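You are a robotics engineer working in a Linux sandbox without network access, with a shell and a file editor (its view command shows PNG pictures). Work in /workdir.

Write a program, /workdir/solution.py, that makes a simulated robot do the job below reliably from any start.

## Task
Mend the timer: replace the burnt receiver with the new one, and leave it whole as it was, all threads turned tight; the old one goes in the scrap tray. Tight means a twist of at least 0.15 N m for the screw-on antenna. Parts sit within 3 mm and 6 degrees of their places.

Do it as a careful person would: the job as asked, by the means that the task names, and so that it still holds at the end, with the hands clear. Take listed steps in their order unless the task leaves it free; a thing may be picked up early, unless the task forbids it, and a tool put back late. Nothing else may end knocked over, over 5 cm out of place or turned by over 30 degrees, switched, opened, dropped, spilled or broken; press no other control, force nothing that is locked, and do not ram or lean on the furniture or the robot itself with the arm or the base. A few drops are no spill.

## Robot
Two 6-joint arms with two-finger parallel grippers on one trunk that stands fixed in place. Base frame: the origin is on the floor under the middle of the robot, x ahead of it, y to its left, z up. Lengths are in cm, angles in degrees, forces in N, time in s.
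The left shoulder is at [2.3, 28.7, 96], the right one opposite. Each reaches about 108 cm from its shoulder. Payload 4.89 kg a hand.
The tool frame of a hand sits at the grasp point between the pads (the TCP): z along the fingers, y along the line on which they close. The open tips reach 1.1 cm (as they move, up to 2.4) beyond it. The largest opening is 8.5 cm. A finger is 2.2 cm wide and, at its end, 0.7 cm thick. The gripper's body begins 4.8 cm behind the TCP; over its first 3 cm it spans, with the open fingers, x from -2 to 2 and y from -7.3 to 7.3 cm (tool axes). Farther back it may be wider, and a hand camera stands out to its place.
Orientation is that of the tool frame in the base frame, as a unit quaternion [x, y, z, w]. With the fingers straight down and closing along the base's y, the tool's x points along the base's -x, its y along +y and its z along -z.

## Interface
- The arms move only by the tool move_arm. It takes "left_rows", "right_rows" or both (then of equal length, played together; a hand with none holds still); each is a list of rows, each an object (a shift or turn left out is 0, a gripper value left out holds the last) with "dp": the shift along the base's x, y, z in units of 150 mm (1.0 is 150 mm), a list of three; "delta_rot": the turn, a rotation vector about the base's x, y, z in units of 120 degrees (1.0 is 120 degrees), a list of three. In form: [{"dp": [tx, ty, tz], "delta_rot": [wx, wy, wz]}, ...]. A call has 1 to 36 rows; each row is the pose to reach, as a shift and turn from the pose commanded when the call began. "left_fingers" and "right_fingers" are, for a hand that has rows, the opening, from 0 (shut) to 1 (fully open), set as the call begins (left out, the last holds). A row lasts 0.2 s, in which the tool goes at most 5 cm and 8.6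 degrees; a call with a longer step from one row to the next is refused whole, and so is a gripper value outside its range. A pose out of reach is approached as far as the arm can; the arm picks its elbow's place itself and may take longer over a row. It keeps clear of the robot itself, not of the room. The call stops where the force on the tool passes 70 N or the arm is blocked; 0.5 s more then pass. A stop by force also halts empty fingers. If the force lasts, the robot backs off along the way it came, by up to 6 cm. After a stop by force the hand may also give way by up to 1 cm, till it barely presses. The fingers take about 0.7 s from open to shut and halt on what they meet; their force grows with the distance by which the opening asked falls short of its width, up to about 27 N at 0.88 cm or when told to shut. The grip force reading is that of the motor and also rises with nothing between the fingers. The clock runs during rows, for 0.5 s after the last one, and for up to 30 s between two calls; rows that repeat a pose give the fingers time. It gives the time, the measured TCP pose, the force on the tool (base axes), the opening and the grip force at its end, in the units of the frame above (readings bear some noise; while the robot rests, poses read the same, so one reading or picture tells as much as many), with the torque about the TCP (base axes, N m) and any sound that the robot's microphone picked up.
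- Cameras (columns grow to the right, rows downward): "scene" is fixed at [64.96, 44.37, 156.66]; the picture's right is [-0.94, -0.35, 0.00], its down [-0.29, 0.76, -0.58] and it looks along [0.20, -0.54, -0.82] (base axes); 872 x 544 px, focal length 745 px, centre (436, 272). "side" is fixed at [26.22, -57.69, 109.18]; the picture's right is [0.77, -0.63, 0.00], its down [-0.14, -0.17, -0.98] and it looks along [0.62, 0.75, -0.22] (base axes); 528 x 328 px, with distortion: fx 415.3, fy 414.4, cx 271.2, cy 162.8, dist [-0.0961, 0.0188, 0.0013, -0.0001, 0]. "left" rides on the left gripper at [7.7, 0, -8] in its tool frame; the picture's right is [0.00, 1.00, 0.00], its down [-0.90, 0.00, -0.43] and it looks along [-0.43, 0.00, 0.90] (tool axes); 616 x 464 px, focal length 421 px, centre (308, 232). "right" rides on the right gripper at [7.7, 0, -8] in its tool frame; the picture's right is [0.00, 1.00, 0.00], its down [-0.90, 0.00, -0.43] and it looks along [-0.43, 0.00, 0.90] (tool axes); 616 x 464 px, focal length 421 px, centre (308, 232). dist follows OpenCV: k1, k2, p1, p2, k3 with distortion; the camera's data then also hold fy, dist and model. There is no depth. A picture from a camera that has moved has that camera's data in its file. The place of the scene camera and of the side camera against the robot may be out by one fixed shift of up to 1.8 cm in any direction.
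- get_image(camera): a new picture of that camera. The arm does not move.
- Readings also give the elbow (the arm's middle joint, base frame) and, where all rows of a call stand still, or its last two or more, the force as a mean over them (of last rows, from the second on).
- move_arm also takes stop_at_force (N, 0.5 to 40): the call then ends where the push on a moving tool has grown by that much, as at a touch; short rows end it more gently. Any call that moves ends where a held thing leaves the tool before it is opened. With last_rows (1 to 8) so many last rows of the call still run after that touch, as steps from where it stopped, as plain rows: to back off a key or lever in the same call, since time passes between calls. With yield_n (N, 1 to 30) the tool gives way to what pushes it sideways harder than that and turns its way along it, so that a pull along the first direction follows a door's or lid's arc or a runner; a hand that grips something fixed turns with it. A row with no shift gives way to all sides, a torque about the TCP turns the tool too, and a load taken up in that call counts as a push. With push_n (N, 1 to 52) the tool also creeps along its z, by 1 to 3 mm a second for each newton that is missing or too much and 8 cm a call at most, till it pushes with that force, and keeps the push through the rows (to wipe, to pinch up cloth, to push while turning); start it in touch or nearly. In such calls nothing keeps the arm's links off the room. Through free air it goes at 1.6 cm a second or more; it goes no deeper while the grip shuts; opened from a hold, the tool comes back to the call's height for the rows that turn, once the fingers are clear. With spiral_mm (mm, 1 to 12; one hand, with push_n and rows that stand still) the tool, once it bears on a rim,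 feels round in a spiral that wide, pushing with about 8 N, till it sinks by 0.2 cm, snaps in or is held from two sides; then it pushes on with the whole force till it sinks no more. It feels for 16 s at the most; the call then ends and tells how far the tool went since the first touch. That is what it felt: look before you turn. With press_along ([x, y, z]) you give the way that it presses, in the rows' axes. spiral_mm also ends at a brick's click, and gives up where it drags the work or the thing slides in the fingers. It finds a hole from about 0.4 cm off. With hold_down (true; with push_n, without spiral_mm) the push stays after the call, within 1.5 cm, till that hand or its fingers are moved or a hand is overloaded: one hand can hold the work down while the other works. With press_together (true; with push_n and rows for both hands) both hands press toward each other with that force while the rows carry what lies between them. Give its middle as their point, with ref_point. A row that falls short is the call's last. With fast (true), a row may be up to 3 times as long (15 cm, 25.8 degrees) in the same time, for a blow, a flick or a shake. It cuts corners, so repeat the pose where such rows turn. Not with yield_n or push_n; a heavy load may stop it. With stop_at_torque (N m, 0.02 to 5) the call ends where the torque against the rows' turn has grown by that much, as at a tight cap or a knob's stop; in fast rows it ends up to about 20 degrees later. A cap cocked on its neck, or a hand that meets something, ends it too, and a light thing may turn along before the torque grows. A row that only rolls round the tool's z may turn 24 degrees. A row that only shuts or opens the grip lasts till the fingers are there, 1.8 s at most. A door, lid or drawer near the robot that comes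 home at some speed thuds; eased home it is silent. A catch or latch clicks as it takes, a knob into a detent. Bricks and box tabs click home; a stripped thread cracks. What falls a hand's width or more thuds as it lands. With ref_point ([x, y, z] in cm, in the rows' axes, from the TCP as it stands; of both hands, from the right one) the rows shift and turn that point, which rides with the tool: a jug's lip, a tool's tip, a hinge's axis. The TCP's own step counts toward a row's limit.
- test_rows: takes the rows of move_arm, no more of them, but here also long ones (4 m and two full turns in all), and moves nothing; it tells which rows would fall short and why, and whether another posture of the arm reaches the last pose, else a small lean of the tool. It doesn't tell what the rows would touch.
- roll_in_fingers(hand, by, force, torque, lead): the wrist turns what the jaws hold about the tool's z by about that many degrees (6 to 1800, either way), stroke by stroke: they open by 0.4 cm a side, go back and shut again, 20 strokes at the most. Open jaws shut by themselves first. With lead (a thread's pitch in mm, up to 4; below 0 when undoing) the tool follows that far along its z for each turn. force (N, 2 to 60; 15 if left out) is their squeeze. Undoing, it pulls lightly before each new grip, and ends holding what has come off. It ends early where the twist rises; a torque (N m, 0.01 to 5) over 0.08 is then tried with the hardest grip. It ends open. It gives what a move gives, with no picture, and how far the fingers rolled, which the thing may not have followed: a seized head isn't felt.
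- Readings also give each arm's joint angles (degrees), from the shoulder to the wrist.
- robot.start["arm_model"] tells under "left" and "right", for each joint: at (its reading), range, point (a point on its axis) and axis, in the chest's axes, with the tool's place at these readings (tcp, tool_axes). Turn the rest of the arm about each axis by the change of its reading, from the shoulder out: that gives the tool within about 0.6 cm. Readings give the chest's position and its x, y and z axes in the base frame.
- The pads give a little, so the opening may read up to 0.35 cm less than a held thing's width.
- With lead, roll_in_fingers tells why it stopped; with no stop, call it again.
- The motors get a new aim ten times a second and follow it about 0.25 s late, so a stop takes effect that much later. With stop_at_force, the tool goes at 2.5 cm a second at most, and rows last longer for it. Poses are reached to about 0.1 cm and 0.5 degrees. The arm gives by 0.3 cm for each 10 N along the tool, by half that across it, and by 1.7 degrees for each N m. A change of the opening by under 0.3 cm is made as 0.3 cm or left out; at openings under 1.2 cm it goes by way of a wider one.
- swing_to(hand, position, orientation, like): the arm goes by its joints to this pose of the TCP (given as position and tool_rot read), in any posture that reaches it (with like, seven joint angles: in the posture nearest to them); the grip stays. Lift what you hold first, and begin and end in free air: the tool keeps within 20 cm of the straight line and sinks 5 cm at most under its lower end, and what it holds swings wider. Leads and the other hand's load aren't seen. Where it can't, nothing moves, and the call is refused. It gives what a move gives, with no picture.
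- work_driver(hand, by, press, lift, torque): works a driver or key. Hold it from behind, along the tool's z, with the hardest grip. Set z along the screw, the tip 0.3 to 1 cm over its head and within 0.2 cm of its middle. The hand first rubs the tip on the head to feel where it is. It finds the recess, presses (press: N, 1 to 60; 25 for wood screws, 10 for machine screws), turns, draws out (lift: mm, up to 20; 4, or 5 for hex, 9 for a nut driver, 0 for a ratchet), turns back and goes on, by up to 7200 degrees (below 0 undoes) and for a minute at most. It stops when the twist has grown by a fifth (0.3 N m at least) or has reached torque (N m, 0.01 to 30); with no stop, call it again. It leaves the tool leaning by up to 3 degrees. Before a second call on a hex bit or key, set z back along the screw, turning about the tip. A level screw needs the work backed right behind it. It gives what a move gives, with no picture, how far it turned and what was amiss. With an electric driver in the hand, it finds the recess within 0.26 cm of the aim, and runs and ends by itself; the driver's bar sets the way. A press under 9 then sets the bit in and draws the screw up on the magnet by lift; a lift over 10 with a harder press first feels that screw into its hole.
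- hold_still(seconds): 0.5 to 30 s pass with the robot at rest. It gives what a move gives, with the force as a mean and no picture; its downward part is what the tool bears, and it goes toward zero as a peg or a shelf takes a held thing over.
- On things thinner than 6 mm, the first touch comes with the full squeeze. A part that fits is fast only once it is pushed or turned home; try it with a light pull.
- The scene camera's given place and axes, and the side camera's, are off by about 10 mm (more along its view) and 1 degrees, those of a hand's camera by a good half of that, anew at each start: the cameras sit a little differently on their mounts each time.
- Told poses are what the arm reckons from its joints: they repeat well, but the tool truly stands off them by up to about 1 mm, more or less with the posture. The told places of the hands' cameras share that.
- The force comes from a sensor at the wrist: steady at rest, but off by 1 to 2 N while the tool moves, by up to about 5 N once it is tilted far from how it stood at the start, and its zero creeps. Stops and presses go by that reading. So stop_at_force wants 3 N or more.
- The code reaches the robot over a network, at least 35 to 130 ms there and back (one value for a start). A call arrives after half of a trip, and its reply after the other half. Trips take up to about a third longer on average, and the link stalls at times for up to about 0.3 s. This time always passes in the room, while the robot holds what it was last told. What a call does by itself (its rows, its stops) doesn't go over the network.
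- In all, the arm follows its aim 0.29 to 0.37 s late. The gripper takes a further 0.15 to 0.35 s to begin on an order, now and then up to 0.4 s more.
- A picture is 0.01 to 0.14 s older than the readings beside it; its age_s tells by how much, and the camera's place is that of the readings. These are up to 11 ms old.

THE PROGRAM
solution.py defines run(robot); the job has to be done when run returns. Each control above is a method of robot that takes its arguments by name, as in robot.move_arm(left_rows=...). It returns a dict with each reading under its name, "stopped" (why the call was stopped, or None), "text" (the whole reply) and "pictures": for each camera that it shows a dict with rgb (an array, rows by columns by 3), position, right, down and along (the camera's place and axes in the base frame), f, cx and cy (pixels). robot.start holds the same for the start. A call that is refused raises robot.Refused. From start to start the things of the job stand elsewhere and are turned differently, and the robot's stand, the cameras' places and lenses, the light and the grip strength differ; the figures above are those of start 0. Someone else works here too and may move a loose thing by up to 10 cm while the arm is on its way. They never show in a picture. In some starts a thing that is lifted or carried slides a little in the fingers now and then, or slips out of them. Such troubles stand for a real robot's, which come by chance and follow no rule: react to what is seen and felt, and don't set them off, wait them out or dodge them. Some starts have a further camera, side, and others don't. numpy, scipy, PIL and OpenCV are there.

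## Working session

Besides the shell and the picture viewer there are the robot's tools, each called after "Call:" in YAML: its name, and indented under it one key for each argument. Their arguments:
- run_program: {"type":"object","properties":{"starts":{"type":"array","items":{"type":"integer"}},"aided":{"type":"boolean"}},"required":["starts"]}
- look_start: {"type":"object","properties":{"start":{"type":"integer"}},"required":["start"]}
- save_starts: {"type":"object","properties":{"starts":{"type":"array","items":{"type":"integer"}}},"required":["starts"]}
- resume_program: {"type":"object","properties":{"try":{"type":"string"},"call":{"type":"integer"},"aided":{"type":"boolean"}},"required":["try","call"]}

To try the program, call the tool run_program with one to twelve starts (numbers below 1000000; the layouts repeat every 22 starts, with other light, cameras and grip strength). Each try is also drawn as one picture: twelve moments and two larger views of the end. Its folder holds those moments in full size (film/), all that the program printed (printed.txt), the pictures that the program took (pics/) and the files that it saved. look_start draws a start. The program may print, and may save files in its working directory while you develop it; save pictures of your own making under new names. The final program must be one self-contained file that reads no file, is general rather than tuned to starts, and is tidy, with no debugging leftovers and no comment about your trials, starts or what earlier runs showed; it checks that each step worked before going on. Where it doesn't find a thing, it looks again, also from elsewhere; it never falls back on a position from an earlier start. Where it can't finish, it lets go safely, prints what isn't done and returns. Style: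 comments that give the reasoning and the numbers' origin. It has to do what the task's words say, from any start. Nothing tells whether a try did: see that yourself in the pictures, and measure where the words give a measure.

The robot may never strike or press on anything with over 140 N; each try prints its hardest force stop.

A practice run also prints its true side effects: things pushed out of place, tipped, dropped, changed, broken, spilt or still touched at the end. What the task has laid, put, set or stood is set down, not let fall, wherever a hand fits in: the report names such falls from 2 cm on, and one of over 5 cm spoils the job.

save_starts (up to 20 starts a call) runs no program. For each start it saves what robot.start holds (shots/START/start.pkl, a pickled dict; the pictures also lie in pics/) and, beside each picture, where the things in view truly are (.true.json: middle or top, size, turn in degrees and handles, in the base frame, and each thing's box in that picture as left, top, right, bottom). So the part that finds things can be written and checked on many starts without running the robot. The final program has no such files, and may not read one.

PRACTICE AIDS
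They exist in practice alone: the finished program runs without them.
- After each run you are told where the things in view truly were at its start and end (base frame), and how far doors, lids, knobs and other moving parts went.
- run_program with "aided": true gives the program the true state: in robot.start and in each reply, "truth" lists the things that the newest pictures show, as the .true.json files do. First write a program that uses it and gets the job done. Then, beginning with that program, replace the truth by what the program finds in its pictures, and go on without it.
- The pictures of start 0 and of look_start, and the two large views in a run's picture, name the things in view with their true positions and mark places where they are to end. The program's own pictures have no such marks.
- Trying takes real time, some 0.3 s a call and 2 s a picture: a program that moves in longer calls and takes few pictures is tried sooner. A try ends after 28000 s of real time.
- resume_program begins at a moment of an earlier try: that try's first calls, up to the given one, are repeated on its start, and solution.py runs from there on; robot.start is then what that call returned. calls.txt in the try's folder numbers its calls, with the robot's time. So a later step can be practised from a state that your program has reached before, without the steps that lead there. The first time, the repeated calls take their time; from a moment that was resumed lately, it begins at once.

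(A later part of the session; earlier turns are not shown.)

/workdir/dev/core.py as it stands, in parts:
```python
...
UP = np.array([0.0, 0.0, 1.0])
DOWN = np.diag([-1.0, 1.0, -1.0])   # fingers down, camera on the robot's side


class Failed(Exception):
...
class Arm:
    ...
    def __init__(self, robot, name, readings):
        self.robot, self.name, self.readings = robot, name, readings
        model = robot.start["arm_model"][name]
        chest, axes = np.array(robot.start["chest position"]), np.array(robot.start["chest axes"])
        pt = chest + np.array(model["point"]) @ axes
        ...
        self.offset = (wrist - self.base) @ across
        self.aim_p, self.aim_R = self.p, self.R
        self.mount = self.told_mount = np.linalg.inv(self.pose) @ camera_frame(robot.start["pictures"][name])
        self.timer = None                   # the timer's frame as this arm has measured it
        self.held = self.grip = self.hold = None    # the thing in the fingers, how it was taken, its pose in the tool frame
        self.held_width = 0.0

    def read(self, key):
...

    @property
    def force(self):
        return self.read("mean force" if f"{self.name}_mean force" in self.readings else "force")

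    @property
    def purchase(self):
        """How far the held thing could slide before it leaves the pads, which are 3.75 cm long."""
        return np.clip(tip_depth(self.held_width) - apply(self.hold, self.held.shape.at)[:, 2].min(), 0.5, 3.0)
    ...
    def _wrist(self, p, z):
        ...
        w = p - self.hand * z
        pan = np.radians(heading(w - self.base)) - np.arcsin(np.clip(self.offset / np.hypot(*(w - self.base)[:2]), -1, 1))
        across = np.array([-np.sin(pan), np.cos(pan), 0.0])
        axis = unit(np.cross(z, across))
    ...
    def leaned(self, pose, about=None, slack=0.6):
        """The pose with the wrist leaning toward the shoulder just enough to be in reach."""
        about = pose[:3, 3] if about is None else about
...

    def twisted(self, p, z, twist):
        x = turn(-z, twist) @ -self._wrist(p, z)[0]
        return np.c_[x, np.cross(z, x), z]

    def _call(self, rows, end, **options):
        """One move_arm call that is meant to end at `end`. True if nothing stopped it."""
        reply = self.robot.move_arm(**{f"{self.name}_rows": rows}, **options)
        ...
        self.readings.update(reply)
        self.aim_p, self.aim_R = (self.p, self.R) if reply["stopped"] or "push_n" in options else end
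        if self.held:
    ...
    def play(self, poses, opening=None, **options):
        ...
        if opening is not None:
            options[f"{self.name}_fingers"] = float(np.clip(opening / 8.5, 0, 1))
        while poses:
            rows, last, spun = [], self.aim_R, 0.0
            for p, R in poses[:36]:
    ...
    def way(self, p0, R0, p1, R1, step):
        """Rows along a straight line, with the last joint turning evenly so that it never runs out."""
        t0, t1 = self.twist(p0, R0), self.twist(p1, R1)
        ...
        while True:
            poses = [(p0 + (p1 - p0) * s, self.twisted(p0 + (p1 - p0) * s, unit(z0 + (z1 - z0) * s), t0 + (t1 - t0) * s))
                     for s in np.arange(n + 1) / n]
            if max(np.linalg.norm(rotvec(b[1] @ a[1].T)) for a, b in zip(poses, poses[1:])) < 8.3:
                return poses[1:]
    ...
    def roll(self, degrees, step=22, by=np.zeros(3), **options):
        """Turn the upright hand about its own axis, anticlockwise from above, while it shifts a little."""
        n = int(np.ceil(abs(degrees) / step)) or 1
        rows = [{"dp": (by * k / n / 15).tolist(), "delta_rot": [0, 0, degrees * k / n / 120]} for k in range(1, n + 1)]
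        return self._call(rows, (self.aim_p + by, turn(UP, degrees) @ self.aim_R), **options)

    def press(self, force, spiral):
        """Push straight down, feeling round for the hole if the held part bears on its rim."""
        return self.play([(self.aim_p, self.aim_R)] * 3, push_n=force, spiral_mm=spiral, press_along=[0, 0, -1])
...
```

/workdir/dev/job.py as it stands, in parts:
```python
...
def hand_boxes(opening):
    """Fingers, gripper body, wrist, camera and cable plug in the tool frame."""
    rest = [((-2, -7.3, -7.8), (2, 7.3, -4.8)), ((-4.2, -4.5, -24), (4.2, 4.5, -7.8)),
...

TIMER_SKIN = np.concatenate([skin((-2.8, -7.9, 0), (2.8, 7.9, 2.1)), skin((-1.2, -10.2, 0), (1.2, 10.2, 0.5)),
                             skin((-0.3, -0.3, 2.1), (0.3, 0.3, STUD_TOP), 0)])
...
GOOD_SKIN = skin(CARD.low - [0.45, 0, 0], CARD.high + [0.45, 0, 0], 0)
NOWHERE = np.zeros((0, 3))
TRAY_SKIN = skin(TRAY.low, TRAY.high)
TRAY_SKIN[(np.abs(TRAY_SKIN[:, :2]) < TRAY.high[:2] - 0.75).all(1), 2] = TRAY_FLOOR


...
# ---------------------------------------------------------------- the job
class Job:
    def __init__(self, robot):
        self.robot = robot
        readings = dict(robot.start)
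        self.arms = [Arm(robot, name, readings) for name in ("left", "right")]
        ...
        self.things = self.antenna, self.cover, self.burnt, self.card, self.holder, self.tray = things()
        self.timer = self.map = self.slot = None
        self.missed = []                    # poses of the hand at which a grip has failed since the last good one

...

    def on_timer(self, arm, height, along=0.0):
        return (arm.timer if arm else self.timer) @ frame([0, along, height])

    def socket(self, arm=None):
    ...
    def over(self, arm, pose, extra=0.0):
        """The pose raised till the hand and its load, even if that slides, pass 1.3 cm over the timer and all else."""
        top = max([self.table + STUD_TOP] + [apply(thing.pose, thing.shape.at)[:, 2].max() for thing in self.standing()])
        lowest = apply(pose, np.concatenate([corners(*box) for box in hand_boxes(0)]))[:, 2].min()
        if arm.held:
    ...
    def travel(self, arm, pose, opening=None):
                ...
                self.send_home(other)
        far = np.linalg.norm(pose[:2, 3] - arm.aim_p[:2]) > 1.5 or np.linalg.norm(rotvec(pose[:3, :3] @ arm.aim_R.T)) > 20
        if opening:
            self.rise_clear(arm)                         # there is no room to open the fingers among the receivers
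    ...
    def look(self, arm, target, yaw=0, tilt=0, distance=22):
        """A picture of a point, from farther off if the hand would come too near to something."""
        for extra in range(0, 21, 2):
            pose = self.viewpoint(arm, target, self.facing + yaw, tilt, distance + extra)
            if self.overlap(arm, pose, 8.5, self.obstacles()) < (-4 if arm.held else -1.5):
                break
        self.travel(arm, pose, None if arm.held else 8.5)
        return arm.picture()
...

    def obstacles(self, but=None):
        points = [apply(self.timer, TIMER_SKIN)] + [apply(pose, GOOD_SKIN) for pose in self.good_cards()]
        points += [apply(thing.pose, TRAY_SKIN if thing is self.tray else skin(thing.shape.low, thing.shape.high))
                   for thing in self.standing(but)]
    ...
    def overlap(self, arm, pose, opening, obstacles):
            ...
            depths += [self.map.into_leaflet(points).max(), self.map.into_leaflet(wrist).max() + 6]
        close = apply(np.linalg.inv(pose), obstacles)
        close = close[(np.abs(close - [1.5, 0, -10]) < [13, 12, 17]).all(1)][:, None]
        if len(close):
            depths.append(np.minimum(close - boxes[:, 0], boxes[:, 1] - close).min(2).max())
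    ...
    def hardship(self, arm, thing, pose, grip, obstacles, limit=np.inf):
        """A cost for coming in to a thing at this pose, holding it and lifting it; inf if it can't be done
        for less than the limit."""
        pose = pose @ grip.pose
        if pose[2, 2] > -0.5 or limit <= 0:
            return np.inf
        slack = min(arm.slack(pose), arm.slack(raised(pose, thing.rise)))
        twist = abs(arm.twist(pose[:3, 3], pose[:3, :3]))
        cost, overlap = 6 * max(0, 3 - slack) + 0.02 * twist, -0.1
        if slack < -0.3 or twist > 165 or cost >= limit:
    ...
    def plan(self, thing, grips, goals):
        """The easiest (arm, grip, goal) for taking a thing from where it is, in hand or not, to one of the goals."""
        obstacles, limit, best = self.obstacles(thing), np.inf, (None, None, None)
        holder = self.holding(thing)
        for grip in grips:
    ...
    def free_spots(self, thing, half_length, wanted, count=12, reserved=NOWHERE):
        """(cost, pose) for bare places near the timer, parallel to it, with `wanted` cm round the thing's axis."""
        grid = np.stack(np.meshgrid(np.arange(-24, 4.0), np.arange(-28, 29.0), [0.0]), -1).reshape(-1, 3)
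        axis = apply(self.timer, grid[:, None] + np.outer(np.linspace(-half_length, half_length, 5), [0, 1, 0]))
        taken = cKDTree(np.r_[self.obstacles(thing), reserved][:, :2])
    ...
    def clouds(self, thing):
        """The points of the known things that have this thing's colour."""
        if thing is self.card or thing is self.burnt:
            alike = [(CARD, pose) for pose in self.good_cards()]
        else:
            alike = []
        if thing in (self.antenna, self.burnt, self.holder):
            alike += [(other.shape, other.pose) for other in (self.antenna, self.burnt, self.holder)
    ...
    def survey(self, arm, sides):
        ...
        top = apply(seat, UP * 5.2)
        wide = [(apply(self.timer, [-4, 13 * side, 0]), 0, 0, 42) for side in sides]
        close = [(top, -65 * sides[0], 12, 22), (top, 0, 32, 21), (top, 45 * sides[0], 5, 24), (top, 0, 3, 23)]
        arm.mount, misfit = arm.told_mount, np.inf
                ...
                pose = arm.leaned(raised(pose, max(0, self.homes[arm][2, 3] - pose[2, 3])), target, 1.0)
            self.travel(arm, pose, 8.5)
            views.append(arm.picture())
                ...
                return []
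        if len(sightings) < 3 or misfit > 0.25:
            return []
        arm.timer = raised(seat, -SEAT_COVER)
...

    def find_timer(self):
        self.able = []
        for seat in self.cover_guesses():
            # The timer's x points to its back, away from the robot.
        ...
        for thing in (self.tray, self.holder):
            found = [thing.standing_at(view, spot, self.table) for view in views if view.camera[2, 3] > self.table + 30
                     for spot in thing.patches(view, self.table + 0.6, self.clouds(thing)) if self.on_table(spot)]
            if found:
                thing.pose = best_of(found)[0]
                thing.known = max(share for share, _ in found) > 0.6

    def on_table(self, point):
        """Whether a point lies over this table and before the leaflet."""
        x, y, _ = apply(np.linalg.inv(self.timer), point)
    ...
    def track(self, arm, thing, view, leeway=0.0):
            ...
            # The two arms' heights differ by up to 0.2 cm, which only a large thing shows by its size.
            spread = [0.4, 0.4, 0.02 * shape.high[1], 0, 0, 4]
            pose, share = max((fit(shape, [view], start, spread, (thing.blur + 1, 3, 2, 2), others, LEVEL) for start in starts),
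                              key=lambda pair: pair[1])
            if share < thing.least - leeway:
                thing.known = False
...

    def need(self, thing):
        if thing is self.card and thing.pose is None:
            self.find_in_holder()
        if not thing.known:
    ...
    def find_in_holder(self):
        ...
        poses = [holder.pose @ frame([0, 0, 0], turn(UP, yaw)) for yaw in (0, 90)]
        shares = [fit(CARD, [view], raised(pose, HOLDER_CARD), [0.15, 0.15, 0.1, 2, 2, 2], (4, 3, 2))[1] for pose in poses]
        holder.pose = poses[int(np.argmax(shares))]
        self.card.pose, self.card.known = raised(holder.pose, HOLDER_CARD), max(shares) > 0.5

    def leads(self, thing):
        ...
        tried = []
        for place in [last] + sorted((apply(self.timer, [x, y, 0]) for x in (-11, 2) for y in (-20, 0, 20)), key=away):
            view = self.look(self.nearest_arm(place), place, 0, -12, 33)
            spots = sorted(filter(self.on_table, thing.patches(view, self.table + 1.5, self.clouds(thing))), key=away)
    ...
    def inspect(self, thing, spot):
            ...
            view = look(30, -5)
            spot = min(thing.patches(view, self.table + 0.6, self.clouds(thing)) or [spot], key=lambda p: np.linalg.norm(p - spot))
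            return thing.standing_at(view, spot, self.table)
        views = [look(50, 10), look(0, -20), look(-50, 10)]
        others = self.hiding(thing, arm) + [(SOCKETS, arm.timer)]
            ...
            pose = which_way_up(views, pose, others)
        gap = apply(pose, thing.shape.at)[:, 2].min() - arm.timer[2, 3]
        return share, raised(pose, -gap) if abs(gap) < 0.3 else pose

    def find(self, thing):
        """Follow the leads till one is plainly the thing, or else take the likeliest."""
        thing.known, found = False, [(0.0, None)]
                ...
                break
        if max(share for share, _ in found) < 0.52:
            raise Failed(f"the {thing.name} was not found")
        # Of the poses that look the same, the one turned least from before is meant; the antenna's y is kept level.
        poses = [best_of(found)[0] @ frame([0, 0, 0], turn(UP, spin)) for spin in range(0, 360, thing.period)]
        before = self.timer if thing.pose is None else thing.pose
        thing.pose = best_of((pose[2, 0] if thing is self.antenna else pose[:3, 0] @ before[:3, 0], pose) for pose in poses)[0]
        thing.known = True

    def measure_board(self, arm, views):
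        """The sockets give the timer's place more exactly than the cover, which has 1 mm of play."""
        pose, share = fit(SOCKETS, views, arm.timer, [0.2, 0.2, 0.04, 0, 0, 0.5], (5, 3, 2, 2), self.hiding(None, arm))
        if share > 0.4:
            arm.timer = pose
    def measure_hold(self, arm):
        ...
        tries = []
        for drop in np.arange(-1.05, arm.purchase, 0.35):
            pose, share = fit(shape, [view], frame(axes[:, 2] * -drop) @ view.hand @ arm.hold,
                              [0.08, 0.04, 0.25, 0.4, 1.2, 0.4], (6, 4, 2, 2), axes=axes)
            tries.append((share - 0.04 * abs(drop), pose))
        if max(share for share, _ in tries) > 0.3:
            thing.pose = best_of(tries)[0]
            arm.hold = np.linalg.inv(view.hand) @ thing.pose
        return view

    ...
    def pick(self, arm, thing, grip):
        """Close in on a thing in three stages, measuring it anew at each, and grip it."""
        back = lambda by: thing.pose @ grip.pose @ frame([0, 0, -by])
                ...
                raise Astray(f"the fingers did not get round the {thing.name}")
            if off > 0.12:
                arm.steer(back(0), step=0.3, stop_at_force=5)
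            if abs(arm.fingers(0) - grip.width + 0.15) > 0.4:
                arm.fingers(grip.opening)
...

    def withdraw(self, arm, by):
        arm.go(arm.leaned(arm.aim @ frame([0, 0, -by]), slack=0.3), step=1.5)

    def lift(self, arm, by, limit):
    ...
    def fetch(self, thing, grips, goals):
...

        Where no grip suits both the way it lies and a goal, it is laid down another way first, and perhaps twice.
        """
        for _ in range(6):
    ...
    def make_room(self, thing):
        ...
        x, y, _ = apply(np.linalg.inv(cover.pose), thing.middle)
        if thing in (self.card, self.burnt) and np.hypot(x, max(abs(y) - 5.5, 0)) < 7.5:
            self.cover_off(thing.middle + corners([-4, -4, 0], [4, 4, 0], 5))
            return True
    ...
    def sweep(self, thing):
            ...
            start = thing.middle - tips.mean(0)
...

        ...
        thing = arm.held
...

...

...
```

```bash
cd /workdir/dev; python3 - <<'EOF'
from ed import sub
sub('core.py','''        n = int(np.ceil(abs(degrees) / step)) or 1
''','''        # A row may turn up to 24 degrees only if it all but stays in place.
        n = int(np.clip(np.ceil(max(abs(degrees) / step, np.linalg.norm(by) / 0.05)), 1, 36))
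''')
sub('job.py','''            except Astray as mishap:
                print(f"Again''','''            except (Astray, self.robot.Refused) as mishap:
                print(f"Again''')
sub('job.py','''    except (Failed, robot.Refused) as why:''','''    except Failed as why:''')
EOF
awk 'length>120{c[FILENAME]++} END{for(f in c)print f,c[f]}' core.py vis.py parts.py job.py; awk 'length>120{print FILENAME":"FNR": "length}' core.py vis.py parts.py job.py | tr '\n' ' '; python3 -m pyflakes --version; python3 -m pylint --version; python3 -m flake8 --version
```

```text
parts.py 7
vis.py 5
job.py 9
core.py 3
core.py:94: 124 core.py:122: 122 core.py:199: 121 vis.py:57: 121 vis.py:148: 122 vis.py:237: 122 vis.py:290: 129 vis.py:291: 125 parts.py:89: 132 parts.py:137: 124 parts.py:159: 121 parts.py:163: 122 parts.py:174: 123 parts.py:179: 133 parts.py:283: 124 job.py:72: 121 job.py:92: 122 job.py:320: 128 job.py:341: 123 job.py:364: 131 job.py:386: 127 job.py:634: 122 job.py:692: 127 job.py:754: 124 # notes (dev only)
python3.13: No module named pyflakes
python3.13: No module named pylint
python3.13: No module named flake8
```

```bash
cd /workdir/dev
for f in core vis parts job; do cp $f.py ${f}_v5.py; done
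cat > head.py <<'EOF'
"""Mend the timer: swap its burnt receiver for the new one, scrap the old one and put the timer together again.

The antenna screws onto a stud that comes up through the cover, and so holds the cover down. Hence the order:
antenna off, cover off, burnt receiver into the tray, new receiver into its socket, cover on, antenna tight.

The cameras' places are told to about 1 cm, while the parts fit with about 0.1 cm of play. So the fixed cameras
only give a first guess. Each hand's camera is calibrated on the cover, and every part is measured by fitting a
model of its edges to close pictures: before it is taken, while it is held and after it is let go. Every move
that may touch has a force stop. A step whose check fails, or whose part was moved or has slipped, is begun anew
from wherever the parts then are.

Lengths are in cm, angles in degrees and forces in N. A pose is a 4 x 4 frame, by default in the base frame.
"""
EOF
python3 - <<'EOF'
from ed import sub
f='core.py'
sub(f,'''DOWN = np.diag([-1.0, 1.0, -1.0])   # fingers down, camera on the robot's side
''','''DOWN = np.diag([-1.0, 1.0, -1.0])   # fingers down, camera on the robot's side
WIDE_OPEN = 8.5                     # the fingers' largest opening
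''')
sub(f,'''        self.robot, self.name, self.readings = robot, name, readings
        model =''','''        self.robot, self.name, self.readings = robot, name, readings
        # The links' lengths, from the joints in the arm's model. Shoulder, elbow and first wrist joint are parallel.
        model =''')
sub(f,'''        self.aim_p, self.aim_R = self.p, self.R
        self.mount = self.told_mount = np.linalg.inv(self.pose) @ camera_frame(robot.start["pictures"][name])
        self.timer = None                   # the timer's frame as this arm has measured it
        self.held = self.grip = self.hold = None    # the thing in the fingers, how it was taken, its pose in the tool frame
        self.held_width = 0.0
''','''        # Rows count from the commanded pose, which differs from the measured one by what the arm gives.
        self.aim_p, self.aim_R = self.p, self.R
        self.mount = self.told_mount = np.linalg.inv(self.pose) @ camera_frame(robot.start["pictures"][name])
        # Each arm stands off its told pose by its own 0.1 cm, so each measures the timer's frame for itself.
        self.timer = None
        # The thing in the fingers, the grip it was taken with, its pose in the tool frame and its width.
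        self.held = self.grip = self.hold = None
        self.held_width = 0.0
''')
sub(f,'''    @property
    def force(self):
        return self.read("mean force" if f"{self.name}_mean force" in self.readings else "force")

''','')
sub('log.py',"F{A.force.round(1)}","F{A.read('mean force' if A.name+'_mean force' in r else 'force').round(1)}")
sub(f,'''"""How far the held thing could slide before it leaves the pads, which are 3.75 cm long."""''',
'''"""How far the held thing could slide before it leaves the pads; no grip here is deeper than 3 cm."""''')
sub(f,'''        pan = np.radians(heading(w - self.base)) - np.arcsin(np.clip(self.offset / np.hypot(*(w - self.base)[:2]), -1, 1))
''','''        out = w - self.base
        pan = np.radians(heading(out)) - np.arcsin(np.clip(self.offset / np.hypot(*out[:2]), -1, 1))
''')
sub(f,'''"""The pose with the wrist leaning toward the shoulder just enough to be in reach."""''',
'''"""The pose with the wrist leaning toward the shoulder just enough to be in reach (known to 0.6 cm)."""''')
sub(f,'''    def twisted(self, p, z, twist):
''','''    def twisted(self, p, z, twist):
        """The orientation with the fingers along z and the last joint at this angle."""
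''')
sub(f,'''"""One move_arm call that is meant to end at `end`. True if nothing stopped it."""''',
'''"""One move_arm call that is meant to end at `end`. True if nothing stopped it; a lost load is raised."""''')
sub(f,'''        self.aim_p, self.aim_R = (self.p, self.R) if reply''','''        # After a stop or a push the robot commands the pose where the tool stands.
        self.aim_p, self.aim_R = (self.p, self.R) if reply''')
sub(f,'''opening / 8.5, 0, 1))
        while poses:
''','''opening / WIDE_OPEN, 0, 1))
        while poses:                        # a call takes 36 rows, in units of 15 cm and 120 degrees
''')
sub(f,'''        """Rows along a straight line, with the last joint turning evenly so that it never runs out."""''',
'''        """Rows along a straight line, each under the 8.6 degrees allowed. A small turn is made the shortest way;
        in a large one the last joint turns evenly between its two angles, so that it never runs out."""''')
sub(f,'''            poses = [(p0 + (p1 - p0) * s, self.twisted(p0 + (p1 - p0) * s, unit(z0 + (z1 - z0) * s), t0 + (t1 - t0) * s))
                     for s in np.arange(n + 1) / n]
''','''            poses = [(p, self.twisted(p, unit(z), t))
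                     for p, z, t in zip(*(np.linspace(a, b, n + 1) for a, b in ((p0, p1), (z0, z1), (t0, t1))))]
''')
sub(f,'''        rows = [{"dp": (by * k / n / 15).tolist(), "delta_rot": [0, 0, degrees * k / n / 120]} for k in range(1, n + 1)]
''','''        rows = [{"dp": (by * s / 15).tolist(), "delta_rot": [0, 0, degrees * s / 120]}
                for s in (k / n for k in range(1, n + 1))]
''')
sub(f,'''"""Push straight down, feeling round for the hole if the held part bears on its rim."""''',
'''"""Push straight down, feeling round by `spiral` mm for the hole if the held part bears on its rim."""''')

f='vis.py'
sub(f,'# ---------------------------------------------------------------- shapes\n','\n\n# ---------------------------------------------------------------- shapes\n') if not open(f).read().startswith('\n') else None
sub(f,'''    """A thing as points along its edges, in its own frame, and the boxes that may hide them."""
''','''    """A thing as points along its edges, in its own frame, and the boxes that may hide them.

    Each point has its edge's direction, the normals of the two faces that meet there, the way into the thing and
    the tint. crease is 1 if the edge shows between two visible faces too, 0 if only as outline, -1 for a flat mark.
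    """
''')
sub(f,'''        self.solids += [(-out(k) * r + UP * low, out(k) * r + UP * high) for k in np.array([1, 2, 3, 4, 5]) * sides / 24]
''','''        self.solids += [(-out(k) * r + UP * low, out(k) * r + UP * high) for k in np.arange(1, 6) * sides / 24]
''')
sub(f,'''        self.centre = np.array([picture["cx"], picture["cy"]]) - 0.5
''','''        self.centre = np.array([picture["cx"], picture["cy"]]) - 0.5      # told from the first pixel's corner
''')
sub(f,'''        fingers = finger_boxes(self.width) if self.arm else ()
        return ~self.covered([apply(self.hand, corners(low - 0.25, high + 0.25)) for low, high in fingers] + list(clouds))
''','''        boxes = finger_boxes(self.width) if self.arm else ()
        fingers = [apply(self.hand, corners(low - 0.25, high + 0.25)) for low, high in boxes]
        return ~self.covered(fingers + list(clouds))
''')
sub(f,'''    """Pad, finger and knuckle of both fingers, in the tool frame."""''',
'''    """Pad (2.2 by 0.7 cm, as told), finger and knuckle (as the cameras show them) of both sides, in the tool frame."""''')
sub(f,'''def sample(image, uv):
''','''def sample(image, uv):
    """The image's values between its pixels, for an array of points of any shape."""
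''')
sub(f,'''        return np.concatenate([(v.project(apply(moved(x), shape.at[keep])) * normal).sum(1) for v, keep, normal in found])
''','''        return np.concatenate([(view.project(apply(moved(x), shape.at[keep])) * normal).sum(1)
                               for view, keep, normal in found])
''')
sub(f,'''        x = x + dx
        share =''','''        x = x + dx
        # An edge counts as found if a clear step lies within the pictures' blur of it, about 1.2 px.
        share =''')
sub(f,'''    score = cv2.GaussianBlur(np.clip(strength / 30''','''    # Steps count up to 30 grey levels, so that one glaring edge can't outweigh the rest of the outline.
    score = cv2.GaussianBlur(np.clip(strength / 30''')
sub(f,'''        self.steps = np.stack([cv2.Sobel(smooth, -1, *way, scale=-0.25) for way in ((1, 0), (0, 1))], 2) * valid[..., None, None]
        self.strongest = 1.5 * np.take_along_axis(self.steps, (self.steps ** 2).sum(2).argmax(2)[..., None, None], 3)[..., 0]
''','''        steps = np.stack([cv2.Sobel(smooth, -1, *way, scale=-0.25) for way in ((1, 0), (0, 1))], 2)
        self.steps = steps * valid[..., None, None]
        colour = (self.steps ** 2).sum(2).argmax(2)
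        self.strongest = 1.5 * np.take_along_axis(self.steps, colour[..., None, None], 3)[..., 0]
''')
sub(f,'''"""At half size and with a margin: the edges whose outward normals lie in this sixteenth of the circle."""''',
'''"""At half size, with 45 px of margin: the edges whose outward normals lie in this sixteenth of a turn."""''')
sub(f,'''def best_of(scored, count=1):
''','''def best_of(scored, count=1):
    """The best few poses of (score, pose) pairs."""
''')
sub(f,'''def hued(view, low, high, saturation=0.4):
''','''def hued(view, low, high, saturation=0.4):
    """The pixels with a hue between two angles: red is at 0 degrees, orange at 25, yellow at 60, green at 120."""
''')

f='parts.py'
sub(f,'''# Sizes are the parts' own, in cm. Each frame sits in the middle of the part's underside, z up.
''','''# The sizes are those of the parts themselves, as measured in close pictures; none tells where a part stands.
# Each part's frame sits in the middle of its underside, z up.
''')
sub(f,'''SLOTS = (-5.8, -2.6, 2.6, 5.8)
SEAT_COVER, SEAT_CARD, SEAT_ANTENNA, STUD_TOP, HOLDER_CARD = 1.4, 2.2, 6.6, 7.4, 0.8   # heights over the table
TRAY_FLOOR = 0.4
''','''SLOTS = (-5.8, -2.6, 2.6, 5.8)      # the sockets' places along the timer, from the stud in its middle
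# Heights over the table: the seated parts' undersides, the stud's tip, the card in its holder, the tray's floor.
SEAT_COVER, SEAT_CARD, SEAT_ANTENNA, STUD_TOP, HOLDER_CARD, TRAY_FLOOR = 1.4, 2.2, 6.6, 7.4, 0.8, 0.4
''')
sub(f,'''        if distance > 190:
            break
''','''        if distance > 190:                               # no camera is that far from anything within reach
            break
''')
sub(f,'''    The leaflet's drawings of it are half its size, so they come out far below any table.
''','''    The leaflet's drawings of it are half its size, so they come out far below any table, under 45 cm.
''')
sub(f,'''        rolled, _ = fit(COVER_BOX, views, pose @ COVER.about_middle(turn([0, 1, 0], roll)), [0.3, 0.3, 0.3, 3, 3, 3], others=others)
''','''        rolled = pose @ COVER.about_middle(turn([0, 1, 0], roll))
        rolled, _ = fit(COVER_BOX, views, rolled, [0.3, 0.3, 0.3, 3, 3, 3], others=others)
''')
sub(f,'''        spots = [(view.hit(pixel, height), count) for pixel, count in blobs(self.mask(view) & view.open_sight(clouds))[:25]]
        return [spot for spot, count in spots
                if self.area[0] < count * (np.linalg.norm(spot - view.camera[:3, 3]) / view.f) ** 2 < self.area[1]]
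''','''        found = blobs(self.mask(view) & view.open_sight(clouds))[:25]
        spots = [(view.hit(pixel, height), count) for pixel, count in found]
        return [spot for spot, count in spots if self.area[0] < count * view.pixel_area(spot) < self.area[1]]
''')
sub('vis.py','''    def hit(self, pixel, height):''','''    def pixel_area(self, point):
        """How many cm2 a pixel covers as far off as this point."""
        return (np.linalg.norm(point - self.camera[:3, 3]) / self.f) ** 2

    def hit(self, pixel, height):''')
sub(f,'''            seen = max(mask[view.covered([apply(pose, shape.at)])].sum() * (np.linalg.norm(point - view.camera[:3, 3]) / view.f) ** 2
                       for view, mask in zip(views, masks))
            tries.append((share * (seen > self.area[0] and sunk(apply(pose, shape.at), others).mean() < 0.1), pose))
''','''            body = apply(pose, shape.at)
            seen = max(mask[view.covered([body])].sum() * view.pixel_area(point) for view, mask in zip(views, masks))
            tries.append((share * (seen > self.area[0] and sunk(body, others).mean() < 0.1), pose))
''')
sub(f,'''        for reach, blur, nudge, count in ((2.4, self.blur + 2, 0, 100), (0.6, self.blur, 6, 25), (0.4, self.blur, 3, 10)):
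''','''        rounds = (2.4, self.blur + 2, 0, 100), (0.6, self.blur, 6, 25), (0.4, self.blur, 3, 10)
        for reach, blur, nudge, count in rounds:
''')
sub(f,'''            poses = best_of((max((placed(pose @ by) for by in nudges), key=lambda pair: pair[0]) for pose in poses), count)
''','''            poses = best_of((likeliest(placed(pose @ by) for by in nudges) for pose in poses), count)
''')
sub(f,'''        return max(tries, key=lambda pair: pair[0])
''','''        return likeliest(tries)
''')
sub(f,'''        return max((fit(self.shape, [view], pose, [0.5, 0.5, 0, 0, 0, 8], (self.blur + 2, 4, 3, 2, 2))[::-1]
                    for pose in best_of(tries, 4)), key=lambda pair: pair[0])
''','''        return likeliest(fit(self.shape, [view], pose, [0.5, 0.5, 0, 0, 0, 8], (self.blur + 2, 4, 3, 2, 2))[::-1]
                         for pose in best_of(tries, 4))
''')
sub('vis.py','''def best_of(scored, count=1):''','''def likeliest(scored):
    """The (score, pose) pair with the highest score."""
    return max(scored, key=lambda pair: pair[0])


def best_of(scored, count=1):''')
sub(f,'''            grey = np.ptp(colour, axis=2) < 0.35
''','''            # In logarithms, so that the light doesn't matter: colours alike to 35 %, and under 2.5 % change a cell.
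            grey = np.ptp(colour, axis=2) < 0.35
''')
sub(f,'''        # The bare table ends at the leaflet's foot; things before it only ever make it seem nearer.
''','''        # The bare table ends at the leaflet's foot, a line; things before it only ever make it seem nearer.
''')
sub(f,'''    return (Thing("antenna", ANTENNA, blackish, (2.5, 30), 4, 1, (LEVEL, over_y.T), ANTENNA_GRIPS + ANTENNA_ASLANT, 1.2, 8),
''','''    # The cover has to rise till it is clear of the stud, the antenna by the 0.8 cm that the stud stands in it.
    return (Thing("antenna", ANTENNA, blackish, (2.5, 30), 4, 1, (LEVEL, over_y.T),
                  ANTENNA_GRIPS + ANTENNA_ASLANT, 1.2, 8),
''')
sub(f,'''def things():
    over_x''','''def things():
    """Antenna, cover, burnt and new receiver, the new one's holder and the scrap tray."""
    over_x''')
sub(f,'''                rise=1.6, pull=30)                       # a seated receiver pops out at about 8 N''',
 '''                rise=1.6, pull=30)                       # twice the tongue's length; a push fit takes up to 30 N''')
EOF
head -5 vis.py | cat -A | cut -c1-80; sed -n '/^# pose: the tool/,$p' parts.py | head -8
```

```text
$
$
# ---------------------------------------------------------------- shapes$
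# Colour steps (inside minus outside) that mark an edge; ANY takes a step of any
ORANGE, RED, GREEN, BRASS = unit([1, 0, -1]), unit([1, -1, 0]), unit([-1, 2, -1]
# pose: the tool in the thing's frame; width: what the shut fingers should read; cost: how much it is disliked.
Grip = namedtuple("Grip", "pose opening width cost")


def grip_at(point, R, back, opening, width, cost):
    """A grip whose TCP lies `back` cm short of the point."""
    return Grip(frame(np.array(point) - R[:, 2] * back, R), opening, width, cost)
```

```bash
cd /workdir/dev; python3 - <<'EOF'
from ed import sub
f='job.py'
sub(f,'''    """Fingers, gripper body, wrist, camera and cable plug in the tool frame."""''',
'''    """Fingers, gripper body (as told), wrist, camera and cable plug (as the pictures show) in the tool frame."""''')
sub(f,'''TIMER_SKIN = np''','''# The timer's base with its board, its two flanges and the stud.
TIMER_SKIN = np''')
sub(f,'''NOWHERE = np.zeros((0, 3))
TRAY_SKIN = skin(TRAY.low, TRAY.high)
TRAY_SKIN[(np.abs(TRAY_SKIN[:, :2]) < TRAY.high[:2] - 0.75).all(1), 2] = TRAY_FLOOR
''','''# The tray is hollow between its walls.
TRAY_SKIN = skin(TRAY.low, TRAY.high)
TRAY_SKIN[(np.abs(TRAY_SKIN[:, :2]) < TRAY.high[:2] - 0.75).all(1), 2] = TRAY_FLOOR
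NOWHERE = np.zeros((0, 3))
''')
sub(f,'''class Job:
    def __init__''','''class Job:
    """What is known of the scene, and the steps that change it."""

    def __init__''')
sub(f,'''        self.timer = self.map = self.slot = None
''','''        self.timer = self.map = self.slot = None         # the timer's frame, the bare table, the burnt one's slot
''')
sub(f,'''    def on_timer(self, arm, height, along=0.0):
''','''    def on_timer(self, arm, height, along=0.0):
        """A place on the timer as this arm has measured it; with no arm, good enough for planning."""
''')
sub(f,'''        top = max([self.table + STUD_TOP] + [apply(thing.pose, thing.shape.at)[:, 2].max() for thing in self.standing()])
''','''        top = max([self.table + STUD_TOP] + [thing.points[:, 2].max() for thing in self.standing()])
''')
sub('parts.py','''    middle = property(lambda self: apply(self.pose, self.shape.middle))
''','''    middle = property(lambda self: apply(self.pose, self.shape.middle))
    points = property(lambda self: apply(self.pose, self.shape.at))
''')
sub(f,'''        obstacles, body = self.obstacles(thing), apply(thing.pose, thing.shape.at)
''','''        obstacles = self.obstacles(thing)
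''')
sub(f,'''((body @ ahead).min()''','''((thing.points @ ahead).min()''')
sub(f,'''        far = np.linalg.norm(pose[:2, 3] - arm.aim_p[:2]) > 1.5 or np.linalg.norm(rotvec(pose[:3, :3] @ arm.aim_R.T)) > 20
''','''        far = (np.linalg.norm(pose[:2, 3] - arm.aim_p[:2]) > 1.5
               or np.linalg.norm(rotvec(pose[:3, :3] @ arm.aim_R.T)) > 20)
''')
sub(f,'''        """A picture of a point, from farther off if the hand would come too near to something."""''',
'''        """A picture of a point, from farther off if the hand would come within 1.5 cm of something (4 with a load).

        At 22 cm a pixel covers 0.05 cm, and the whole cover still fits in the picture.
        """''')
s=open(f).read().replace('pose, 8.5, self','pose, WIDE_OPEN, self').replace('else 8.5)','else WIDE_OPEN)').replace('pose, 8.5)','pose, WIDE_OPEN)'); open(f,'w').write(s)
sub(f,'''    def obstacles(self, but=None):
''','''    def obstacles(self, but=None):
        """Points on everything that the hand has to keep off, but for one thing."""
''')
sub(f,'''        close = apply(np.linalg.inv(pose), obstacles)
        close = close[(np.abs(close - [1.5, 0, -10]) < [13, 12, 17]).all(1)][:, None]
''','''        close = apply(np.linalg.inv(pose), obstacles)
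        close = close[(np.abs(close - [1.5, 0, -10]) < [13, 12, 17]).all(1)][:, None]     # within 4 cm of the hand
''')
sub(f,'''        """A cost for coming in to a thing at this pose, holding it and lifting it; inf if it can't be done
        for less than the limit."""
''','''        """A cost for coming in to a thing at this pose, holding it and lifting it; inf if it can't be done
        for less than the limit.

        The hand stays within 60 degrees of upright and the last joint short of its stop. Reach that is nearly
        used up costs, since the arm then has no way to make up for a measurement, and so does a tight squeeze;
        the hand's boxes are generous by 0.15 cm, so that much overlap still passes.
        """
''')
sub(f,'''        """The easiest (arm, grip, goal) for taking a thing from where it is, in hand or not, to one of the goals."""
''','''        """The easiest (arm, grip, goal) for taking a thing from where it is, in hand or not, to one of the goals.
        A grip that has just failed is dearer than any other that is to be had."""
''')
sub(f,'''        """(cost, pose) for bare places near the timer, parallel to it, with `wanted` cm round the thing's axis."""
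''','''        """(cost, pose) for bare places near the timer, parallel to it, with `wanted` cm round the thing's axis.
        They lie before and beside the timer, since behind it stands the leaflet and the arms' reach ends."""
''')
sub(f,'''        if thing is self.card or thing is self.burnt:
            alike = [(CARD, pose) for pose in self.good_cards()]
        else:
            alike = []
''','''        alike = [(CARD, pose) for pose in self.good_cards() if thing in (self.card, self.burnt)]
''')
sub(f,'''        wide = [(apply(self.timer, [-4, 13 * side, 0]), 0, 0, 42) for side in sides]
''','''        # As (target, yaw, tilt, distance). Only turns about different axes tell the camera's shift from the cover's.
        wide = [(apply(self.timer, [-4, 13 * side, 0]), 0, 0, 42) for side in sides]
''')
sub(f,'''        if len(sightings) < 3 or misfit > 0.25:
''','''        if len(sightings) < 3 or misfit > 0.25:          # a part has to sit within 0.3 cm
''')
sub(f,'''    def find_timer(self):
''','''    def find_timer(self):
        """Confirm a guess with each arm that gets near it; their wide pictures also map the table."""
''')
sub(f,'''            found = [thing.standing_at(view, spot, self.table) for view in views if view.camera[2, 3] > self.table + 30
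                     for spot in thing.patches(view, self.table + 0.6, self.clouds(thing)) if self.on_table(spot)]
            if found:
                thing.pose = best_of(found)[0]
                thing.known = max(share for share, _ in found) > 0.6
''','''            found = [thing.standing_at(view, spot, self.table) for view in views if view.camera[2, 3] > self.table + 30
                     for spot in thing.patches(view, self.table + 0.6, self.clouds(thing)) if self.on_table(spot)]
            if found:
                share, thing.pose = likeliest(found)
                thing.known = share > 0.6
''')
sub(f,'''        """Whether a point lies over this table and before the leaflet."""''',
'''        """Whether a point lies over the timer's own table, not the one beside it, and before the leaflet."""''')
sub(f,'''            spread = [0.4, 0.4, 0.02 * shape.high[1], 0, 0, 4]
            pose, share = max((fit(shape, [view], start, spread, (thing.blur + 1, 3, 2, 2), others, LEVEL) for start in starts),
                              key=lambda pair: pair[1])
''','''            spread, reaches = [0.4, 0.4, 0.02 * shape.high[1], 0, 0, 4], (thing.blur + 1, 3, 2, 2)
            share, pose = likeliest(fit(shape, [view], start, spread, reaches, others, LEVEL)[::-1] for start in starts)
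''')
sub(f,'''    def need(self, thing):
''','''    def need(self, thing):
        """Look for a thing unless its place is known; the new receiver is first looked for in its holder."""
''')
sub(f,'''        shares = [fit(CARD, [view], raised(pose, HOLDER_CARD), [0.15, 0.15, 0.1, 2, 2, 2], (4, 3, 2))[1] for pose in poses]
        holder.pose = poses[int(np.argmax(shares))]
        self.card.pose, self.card.known = raised(holder.pose, HOLDER_CARD), max(shares) > 0.5
''','''        share, holder.pose = likeliest(
            (fit(CARD, [view], raised(pose, HOLDER_CARD), [0.15, 0.15, 0.1, 2, 2, 2], (4, 3, 2))[1], pose)
            for pose in poses)
        self.card.pose, self.card.known = raised(holder.pose, HOLDER_CARD), share > 0.5
''')
sub(f,'''        for place in [last] + sorted((apply(self.timer, [x, y, 0]) for x in (-11, 2) for y in (-20, 0, 20)), key=away):
''','''        # From 33 cm a picture spans about 45 by 35 cm, so these six overlap and cover the table.
        for place in [last] + sorted((apply(self.timer, [x, y, 0]) for x in (-11, 2) for y in (-20, 0, 20)), key=away):
''')
sub(f,'''            spot = min(thing.patches(view, self.table + 0.6, self.clouds(thing)) or [spot], key=lambda p: np.linalg.norm(p - spot))
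            return thing.standing_at(view, spot, self.table)
''','''            patches = thing.patches(view, self.table + 0.6, self.clouds(thing)) or [spot]
            return thing.standing_at(view, min(patches, key=lambda patch: np.linalg.norm(patch - spot)), self.table)
''')
sub(f,'''        gap = apply(pose, thing.shape.at)[:, 2].min() - arm.timer[2, 3]
''','''        # What seems to be within 0.3 cm of the table lies on it.
        gap = apply(pose, thing.shape.at)[:, 2].min() - arm.timer[2, 3]
''')
sub(f,'''        """Follow the leads till one is plainly the thing, or else take the likeliest."""''',
'''        """Follow the leads till one is plainly the thing, or else take the likeliest. Clutter can match up to
        half of a shape's edges by chance."""''')
sub(f,'''        if max(share for share, _ in found) < 0.52:
            raise Failed(f"the {thing.name} was not found")
''','''        share, best = likeliest(found)
        if share < 0.52:
            raise Failed(f"the {thing.name} was not found")
''')
sub(f,'''        poses = [best_of(found)[0] @ frame([0, 0, 0], turn(UP, spin)) for spin in range(0, 360, thing.period)]
        before = self.timer if thing.pose is None else thing.pose
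        thing.pose = best_of((pose[2, 0] if thing is self.antenna else pose[:3, 0] @ before[:3, 0], pose) for pose in poses)[0]
        thing.known = True
''','''        before = self.timer if thing.pose is None else thing.pose
        toward = UP if thing is self.antenna else before[:3, 0]
        thing.pose = max((best @ frame([0, 0, 0], turn(UP, spin)) for spin in range(0, 360, thing.period)),
                         key=lambda pose: pose[:3, 0] @ toward)
        thing.known = True
''')
sub(f,'''        pose, share = fit(SOCKETS, views, arm.timer, [0.2, 0.2, 0.04, 0, 0, 0.5], (5, 3, 2, 2), self.hiding(None, arm))
''','''        pose, share = fit(SOCKETS, views, arm.timer, [0.2, 0.2, 0.04, 0, 0, 0.5], (5, 3, 2, 2), self.hiding(None, arm))
''')
sub(f,'''        for drop in np.arange(-1.05, arm.purchase, 0.35):
''','''        for drop in np.arange(-1.05, arm.purchase, 0.35):        # a fit finds its way from about 0.2 cm off
''')
sub(f,'''        if max(share for share, _ in tries) > 0.3:
            thing.pose = best_of(tries)[0]
            arm.hold = np.linalg.inv(view.hand) @ thing.pose
''','''        share, pose = likeliest(tries)
        if share > 0.3:
            thing.pose, arm.hold = pose, np.linalg.inv(view.hand) @ pose
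''')
sub(f,'''        """Close in on a thing in three stages, measuring it anew at each, and grip it."""''',
'''        """Close in on a thing in three stages, measuring it anew at each since it may be moved, and grip it."""''')
sub(f,'''            if off > 0.12:
                arm.steer(back(0), step=0.3, stop_at_force=5)
            if abs''','''            if off > 0.12:                               # poses are reached to 0.1 cm
                arm.steer(back(0), step=0.3, stop_at_force=5)
            # The pads give, so the opening reads 0 to 0.35 cm less than the width.
            if abs''')
sub(f,'''    def withdraw(self, arm, by):
''','''    def withdraw(self, arm, by):
        """Back out along the fingers."""
''')
sub(f,'''        Where no grip suits both the way it lies and a goal, it is laid down another way first, and perhaps twice.
''','''        Where no grip suits both the way it lies and a goal, it is laid down another way first, up to three times.
''')
sub(f,'''        if thing in (self.card, self.burnt) and np.hypot(x, max(abs(y) - 5.5, 0)) < 7.5:
''','''        # The cover's half width and an open finger with its knuckle come to 7.5 cm.
        if thing in (self.card, self.burnt) and np.hypot(x, max(abs(y) - 5.5, 0)) < 7.5:
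''')
sub(f,'''        """(cost, pose) for all the ways to set a thing down on the bare table."""''',
'''        """(cost, pose) for all the ways to set a thing down on the bare table, with room for the hand round it."""''')
sub(f,'''    def release(self, arm):
''','''    def release(self, arm):
        """Open no wider than for taking the thing, and back out till the fingers are clear of it."""
''')
sub(f,'''        self.measure_hold(arm)
        arm.go(raised(aim(), -1.2), step=0.5, rest=0, stop_at_force=3.5)
''','''        self.measure_hold(arm)
        # It aims below its place so that the touch ends the move; 3.5 N is just over what the sensor can tell.
        arm.go(raised(aim(), -1.2), step=0.5, rest=0, stop_at_force=3.5)
''')
sub(f,'''        arm.let_go(4.2)
        arm.roll(twist''','''        arm.let_go(ANTENNA_LOOSE)
        arm.roll(twist''')
sub(f,'''        arm.let_go(4.2)
        arm.go(frame''','''        arm.let_go(ANTENNA_LOOSE)
        arm.go(frame''')
sub('parts.py','''ANTENNA_GRIP = ANTENNA_GRIPS[0]
''','''ANTENNA_GRIP = ANTENNA_GRIPS[0]
ANTENNA_LOOSE = 4.2                 # an opening at which the fingers turn freely round it, 0.7 cm off either side
''')
sub(f,'''        """Pull by 0.3 cm, about 8 N if the thread holds. If it does, the pull is taken back."""''',
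'''        """Aim 0.3 cm higher, which the arm's give turns into 10 N if the thread holds; then that is taken back."""''')
sub(f,'''        """Ends with the antenna in hand. Its thread has about six turns of 1 mm; a stroke is 300 degrees."""''',
'''        """Ends with the antenna in hand. Its thread has about six turns of 1 mm. A stroke of 300 degrees fits in the
        last joint's range and follows the thread by 0.08 cm; 14 of them are twice what is needed."""''')
sub(f,'''                antenna.pose = frame([*arm.p[:2], arm.timer[2, 3] + SEAT_ANTENNA + 0.5 + arm.p[2] - height], arm.R @ DOWN)
''','''                foot = arm.timer[2, 3] + SEAT_ANTENNA + 0.5 + arm.p[2] - height
                antenna.pose = frame([*arm.p[:2], foot], arm.R @ DOWN)
''')
sub(f,'''        """Strokes till the twist rises, then steps of 4 degrees (0.04 N m each) to well over the 0.15 N m asked."""''',
'''        """Strokes till the twist rises, then steps of 4 degrees (0.04 N m each) to twice the 0.15 N m asked, which
        leaves room for the reading's error. True if that twist was felt."""''')
sub(f,'''            if arm.twist(arm.p, arm.R) < -110:
''','''            if arm.twist(arm.p, arm.R) < -110:           # the steps need up to 52 degrees of the joint's range
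''')
sub(f,'''    def antenna_mounted(self):
''','''    def antenna_mounted(self):
        """Whether it stands anywhere along its thread."""
''')
sub(f,'''        _, best = min((self.choose(arm, cover, grip, places, obstacles) for arm in self.able for grip in COVER_GRIPS),
''','''        _, best = min((self.choose(arm, cover, grip, places, obstacles) for arm in self.able for grip in COVER_GRIPS),
''')
sub(f,'''    def cover_off(self, reserved=NOWHERE):
''','''    def cover_off(self, reserved=NOWHERE):
        """Park it upright and, where the hand can, the same way round."""
''')
sub(f,'''    def see_board(self, arm):
''','''    def see_board(self, arm):
        """Two pictures of the open timer, from sides on which the stud hides different things."""
''')
sub(f,'''        shine = [np.median([sample(view.smooth, view.project(apply(self.on_timer(arm, SEAT_CARD, y), top))) for view in views])
                 for y in SLOTS]
        if min(shine)''','''        tops = [apply(self.on_timer(arm, SEAT_CARD, y), top) for y in SLOTS]
        shine = [np.median([sample(view.smooth, view.project(points)) for view in views]) for points in tops]
        if min(shine)''')
sub(f,'''            if np.all(np.abs(apply(np.linalg.inv(floor), burnt.middle)) < [3.3, 4.1, 2]):
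                return
''','''            if np.all(np.abs(apply(np.linalg.inv(floor), burnt.middle)) < [3.3, 4.1, 2]):
                return                                   # it lies between the tray's walls already
''')
sub(f,'''        # The tongue meets the socket 0.7 cm over its seat.
''','''        # The tongue meets the socket 0.7 cm over its seat. Card and sockets are measured in the same picture, so
        # that the camera's error cancels. A push fit takes 6 to 30 N, and the press feels for 0.3 cm round.
''')
sub(f,'''        card.pose = self.socket(arm) @ flip
''','''        # It is home if it stands as low as the three good ones; without the snap it must do so very nearly.
        card.pose = self.socket(arm) @ flip
''')
sub(f,'''        arm, goal = self.fetch(cover, COVER_GRIPS, [(cost, self.on_timer(None, SEAT_COVER) @ flip) for cost, flip in flips])
''','''        goals = [(cost, self.on_timer(None, SEAT_COVER) @ flip) for cost, flip in flips]
        arm, goal = self.fetch(cover, COVER_GRIPS, goals)
''')
sub(f,'''        # Rim and stud both engage in the last 0.8 cm.
''','''        # Rim and stud both engage in the last 0.8 cm. It has to end within 0.3 cm of its seat.
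''')
sub(f,'''    def antenna_on(self):
        antenna = self.antenna
        if self.antenna_mounted():
''','''    def antenna_on(self):
        antenna = self.antenna
        if self.antenna_mounted():                       # an attempt that went wrong is undone first
''')
sub(f,'''        for height in (2.2, 1.3):
''','''        # The stud's tip stands 0.8 cm over the seat. Pressed on and turned a little, the thread has to bear a pull.
        for height in (2.2, 1.3):
''')
sub(f,'''        arm.let_go(ANTENNA_LOOSE)
        arm.go(frame(arm.aim_p, tool(heading(-arm.aim_R[:, 0]))), rest=0)
''','''        arm.let_go(ANTENNA_LOOSE)
        arm.go(frame(arm.aim_p, tool(heading(-arm.aim_R[:, 0]))), rest=0)        # upright for the strokes
''')
sub(f,'''        views = [self.look(arm, apply(seat, UP * 2), yaw, 25, 20) for yaw in (25, -25)]
''','''        # A cocked thread would be tight too, but too high.
        views = [self.look(arm, apply(seat, UP * 2), yaw, 25, 20) for yaw in (25, -25)]
''')
EOF
./build.sh final; awk 'length>120{print FNR": "length": "$0}' ../solution.py; grep -n "8\.5" ../solution.py | cut -c1-140; grep -n -i "start [0-9]\|trial\|earlier\|debug\|truth\|open(" ../solution.py | cut -c1-150
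```

```text
1797 ../solution.py
776: 121:         poses = [frame(point - shape.middle) @ shape.about_middle(turn(UP, yaw) @ turn([0, 1, 0], tilt) @ turn(UP, spin))
27:WIDE_OPEN = 8.5                     # the fingers' largest opening
919:            ((4, -2, -12), (10, 2, -7.2)), ((-7, -2.5, -13), (-3, 2.5, -8.5))]
1457:            # The tips start 0.3 cm behind it and 0.2 cm over the table.
```

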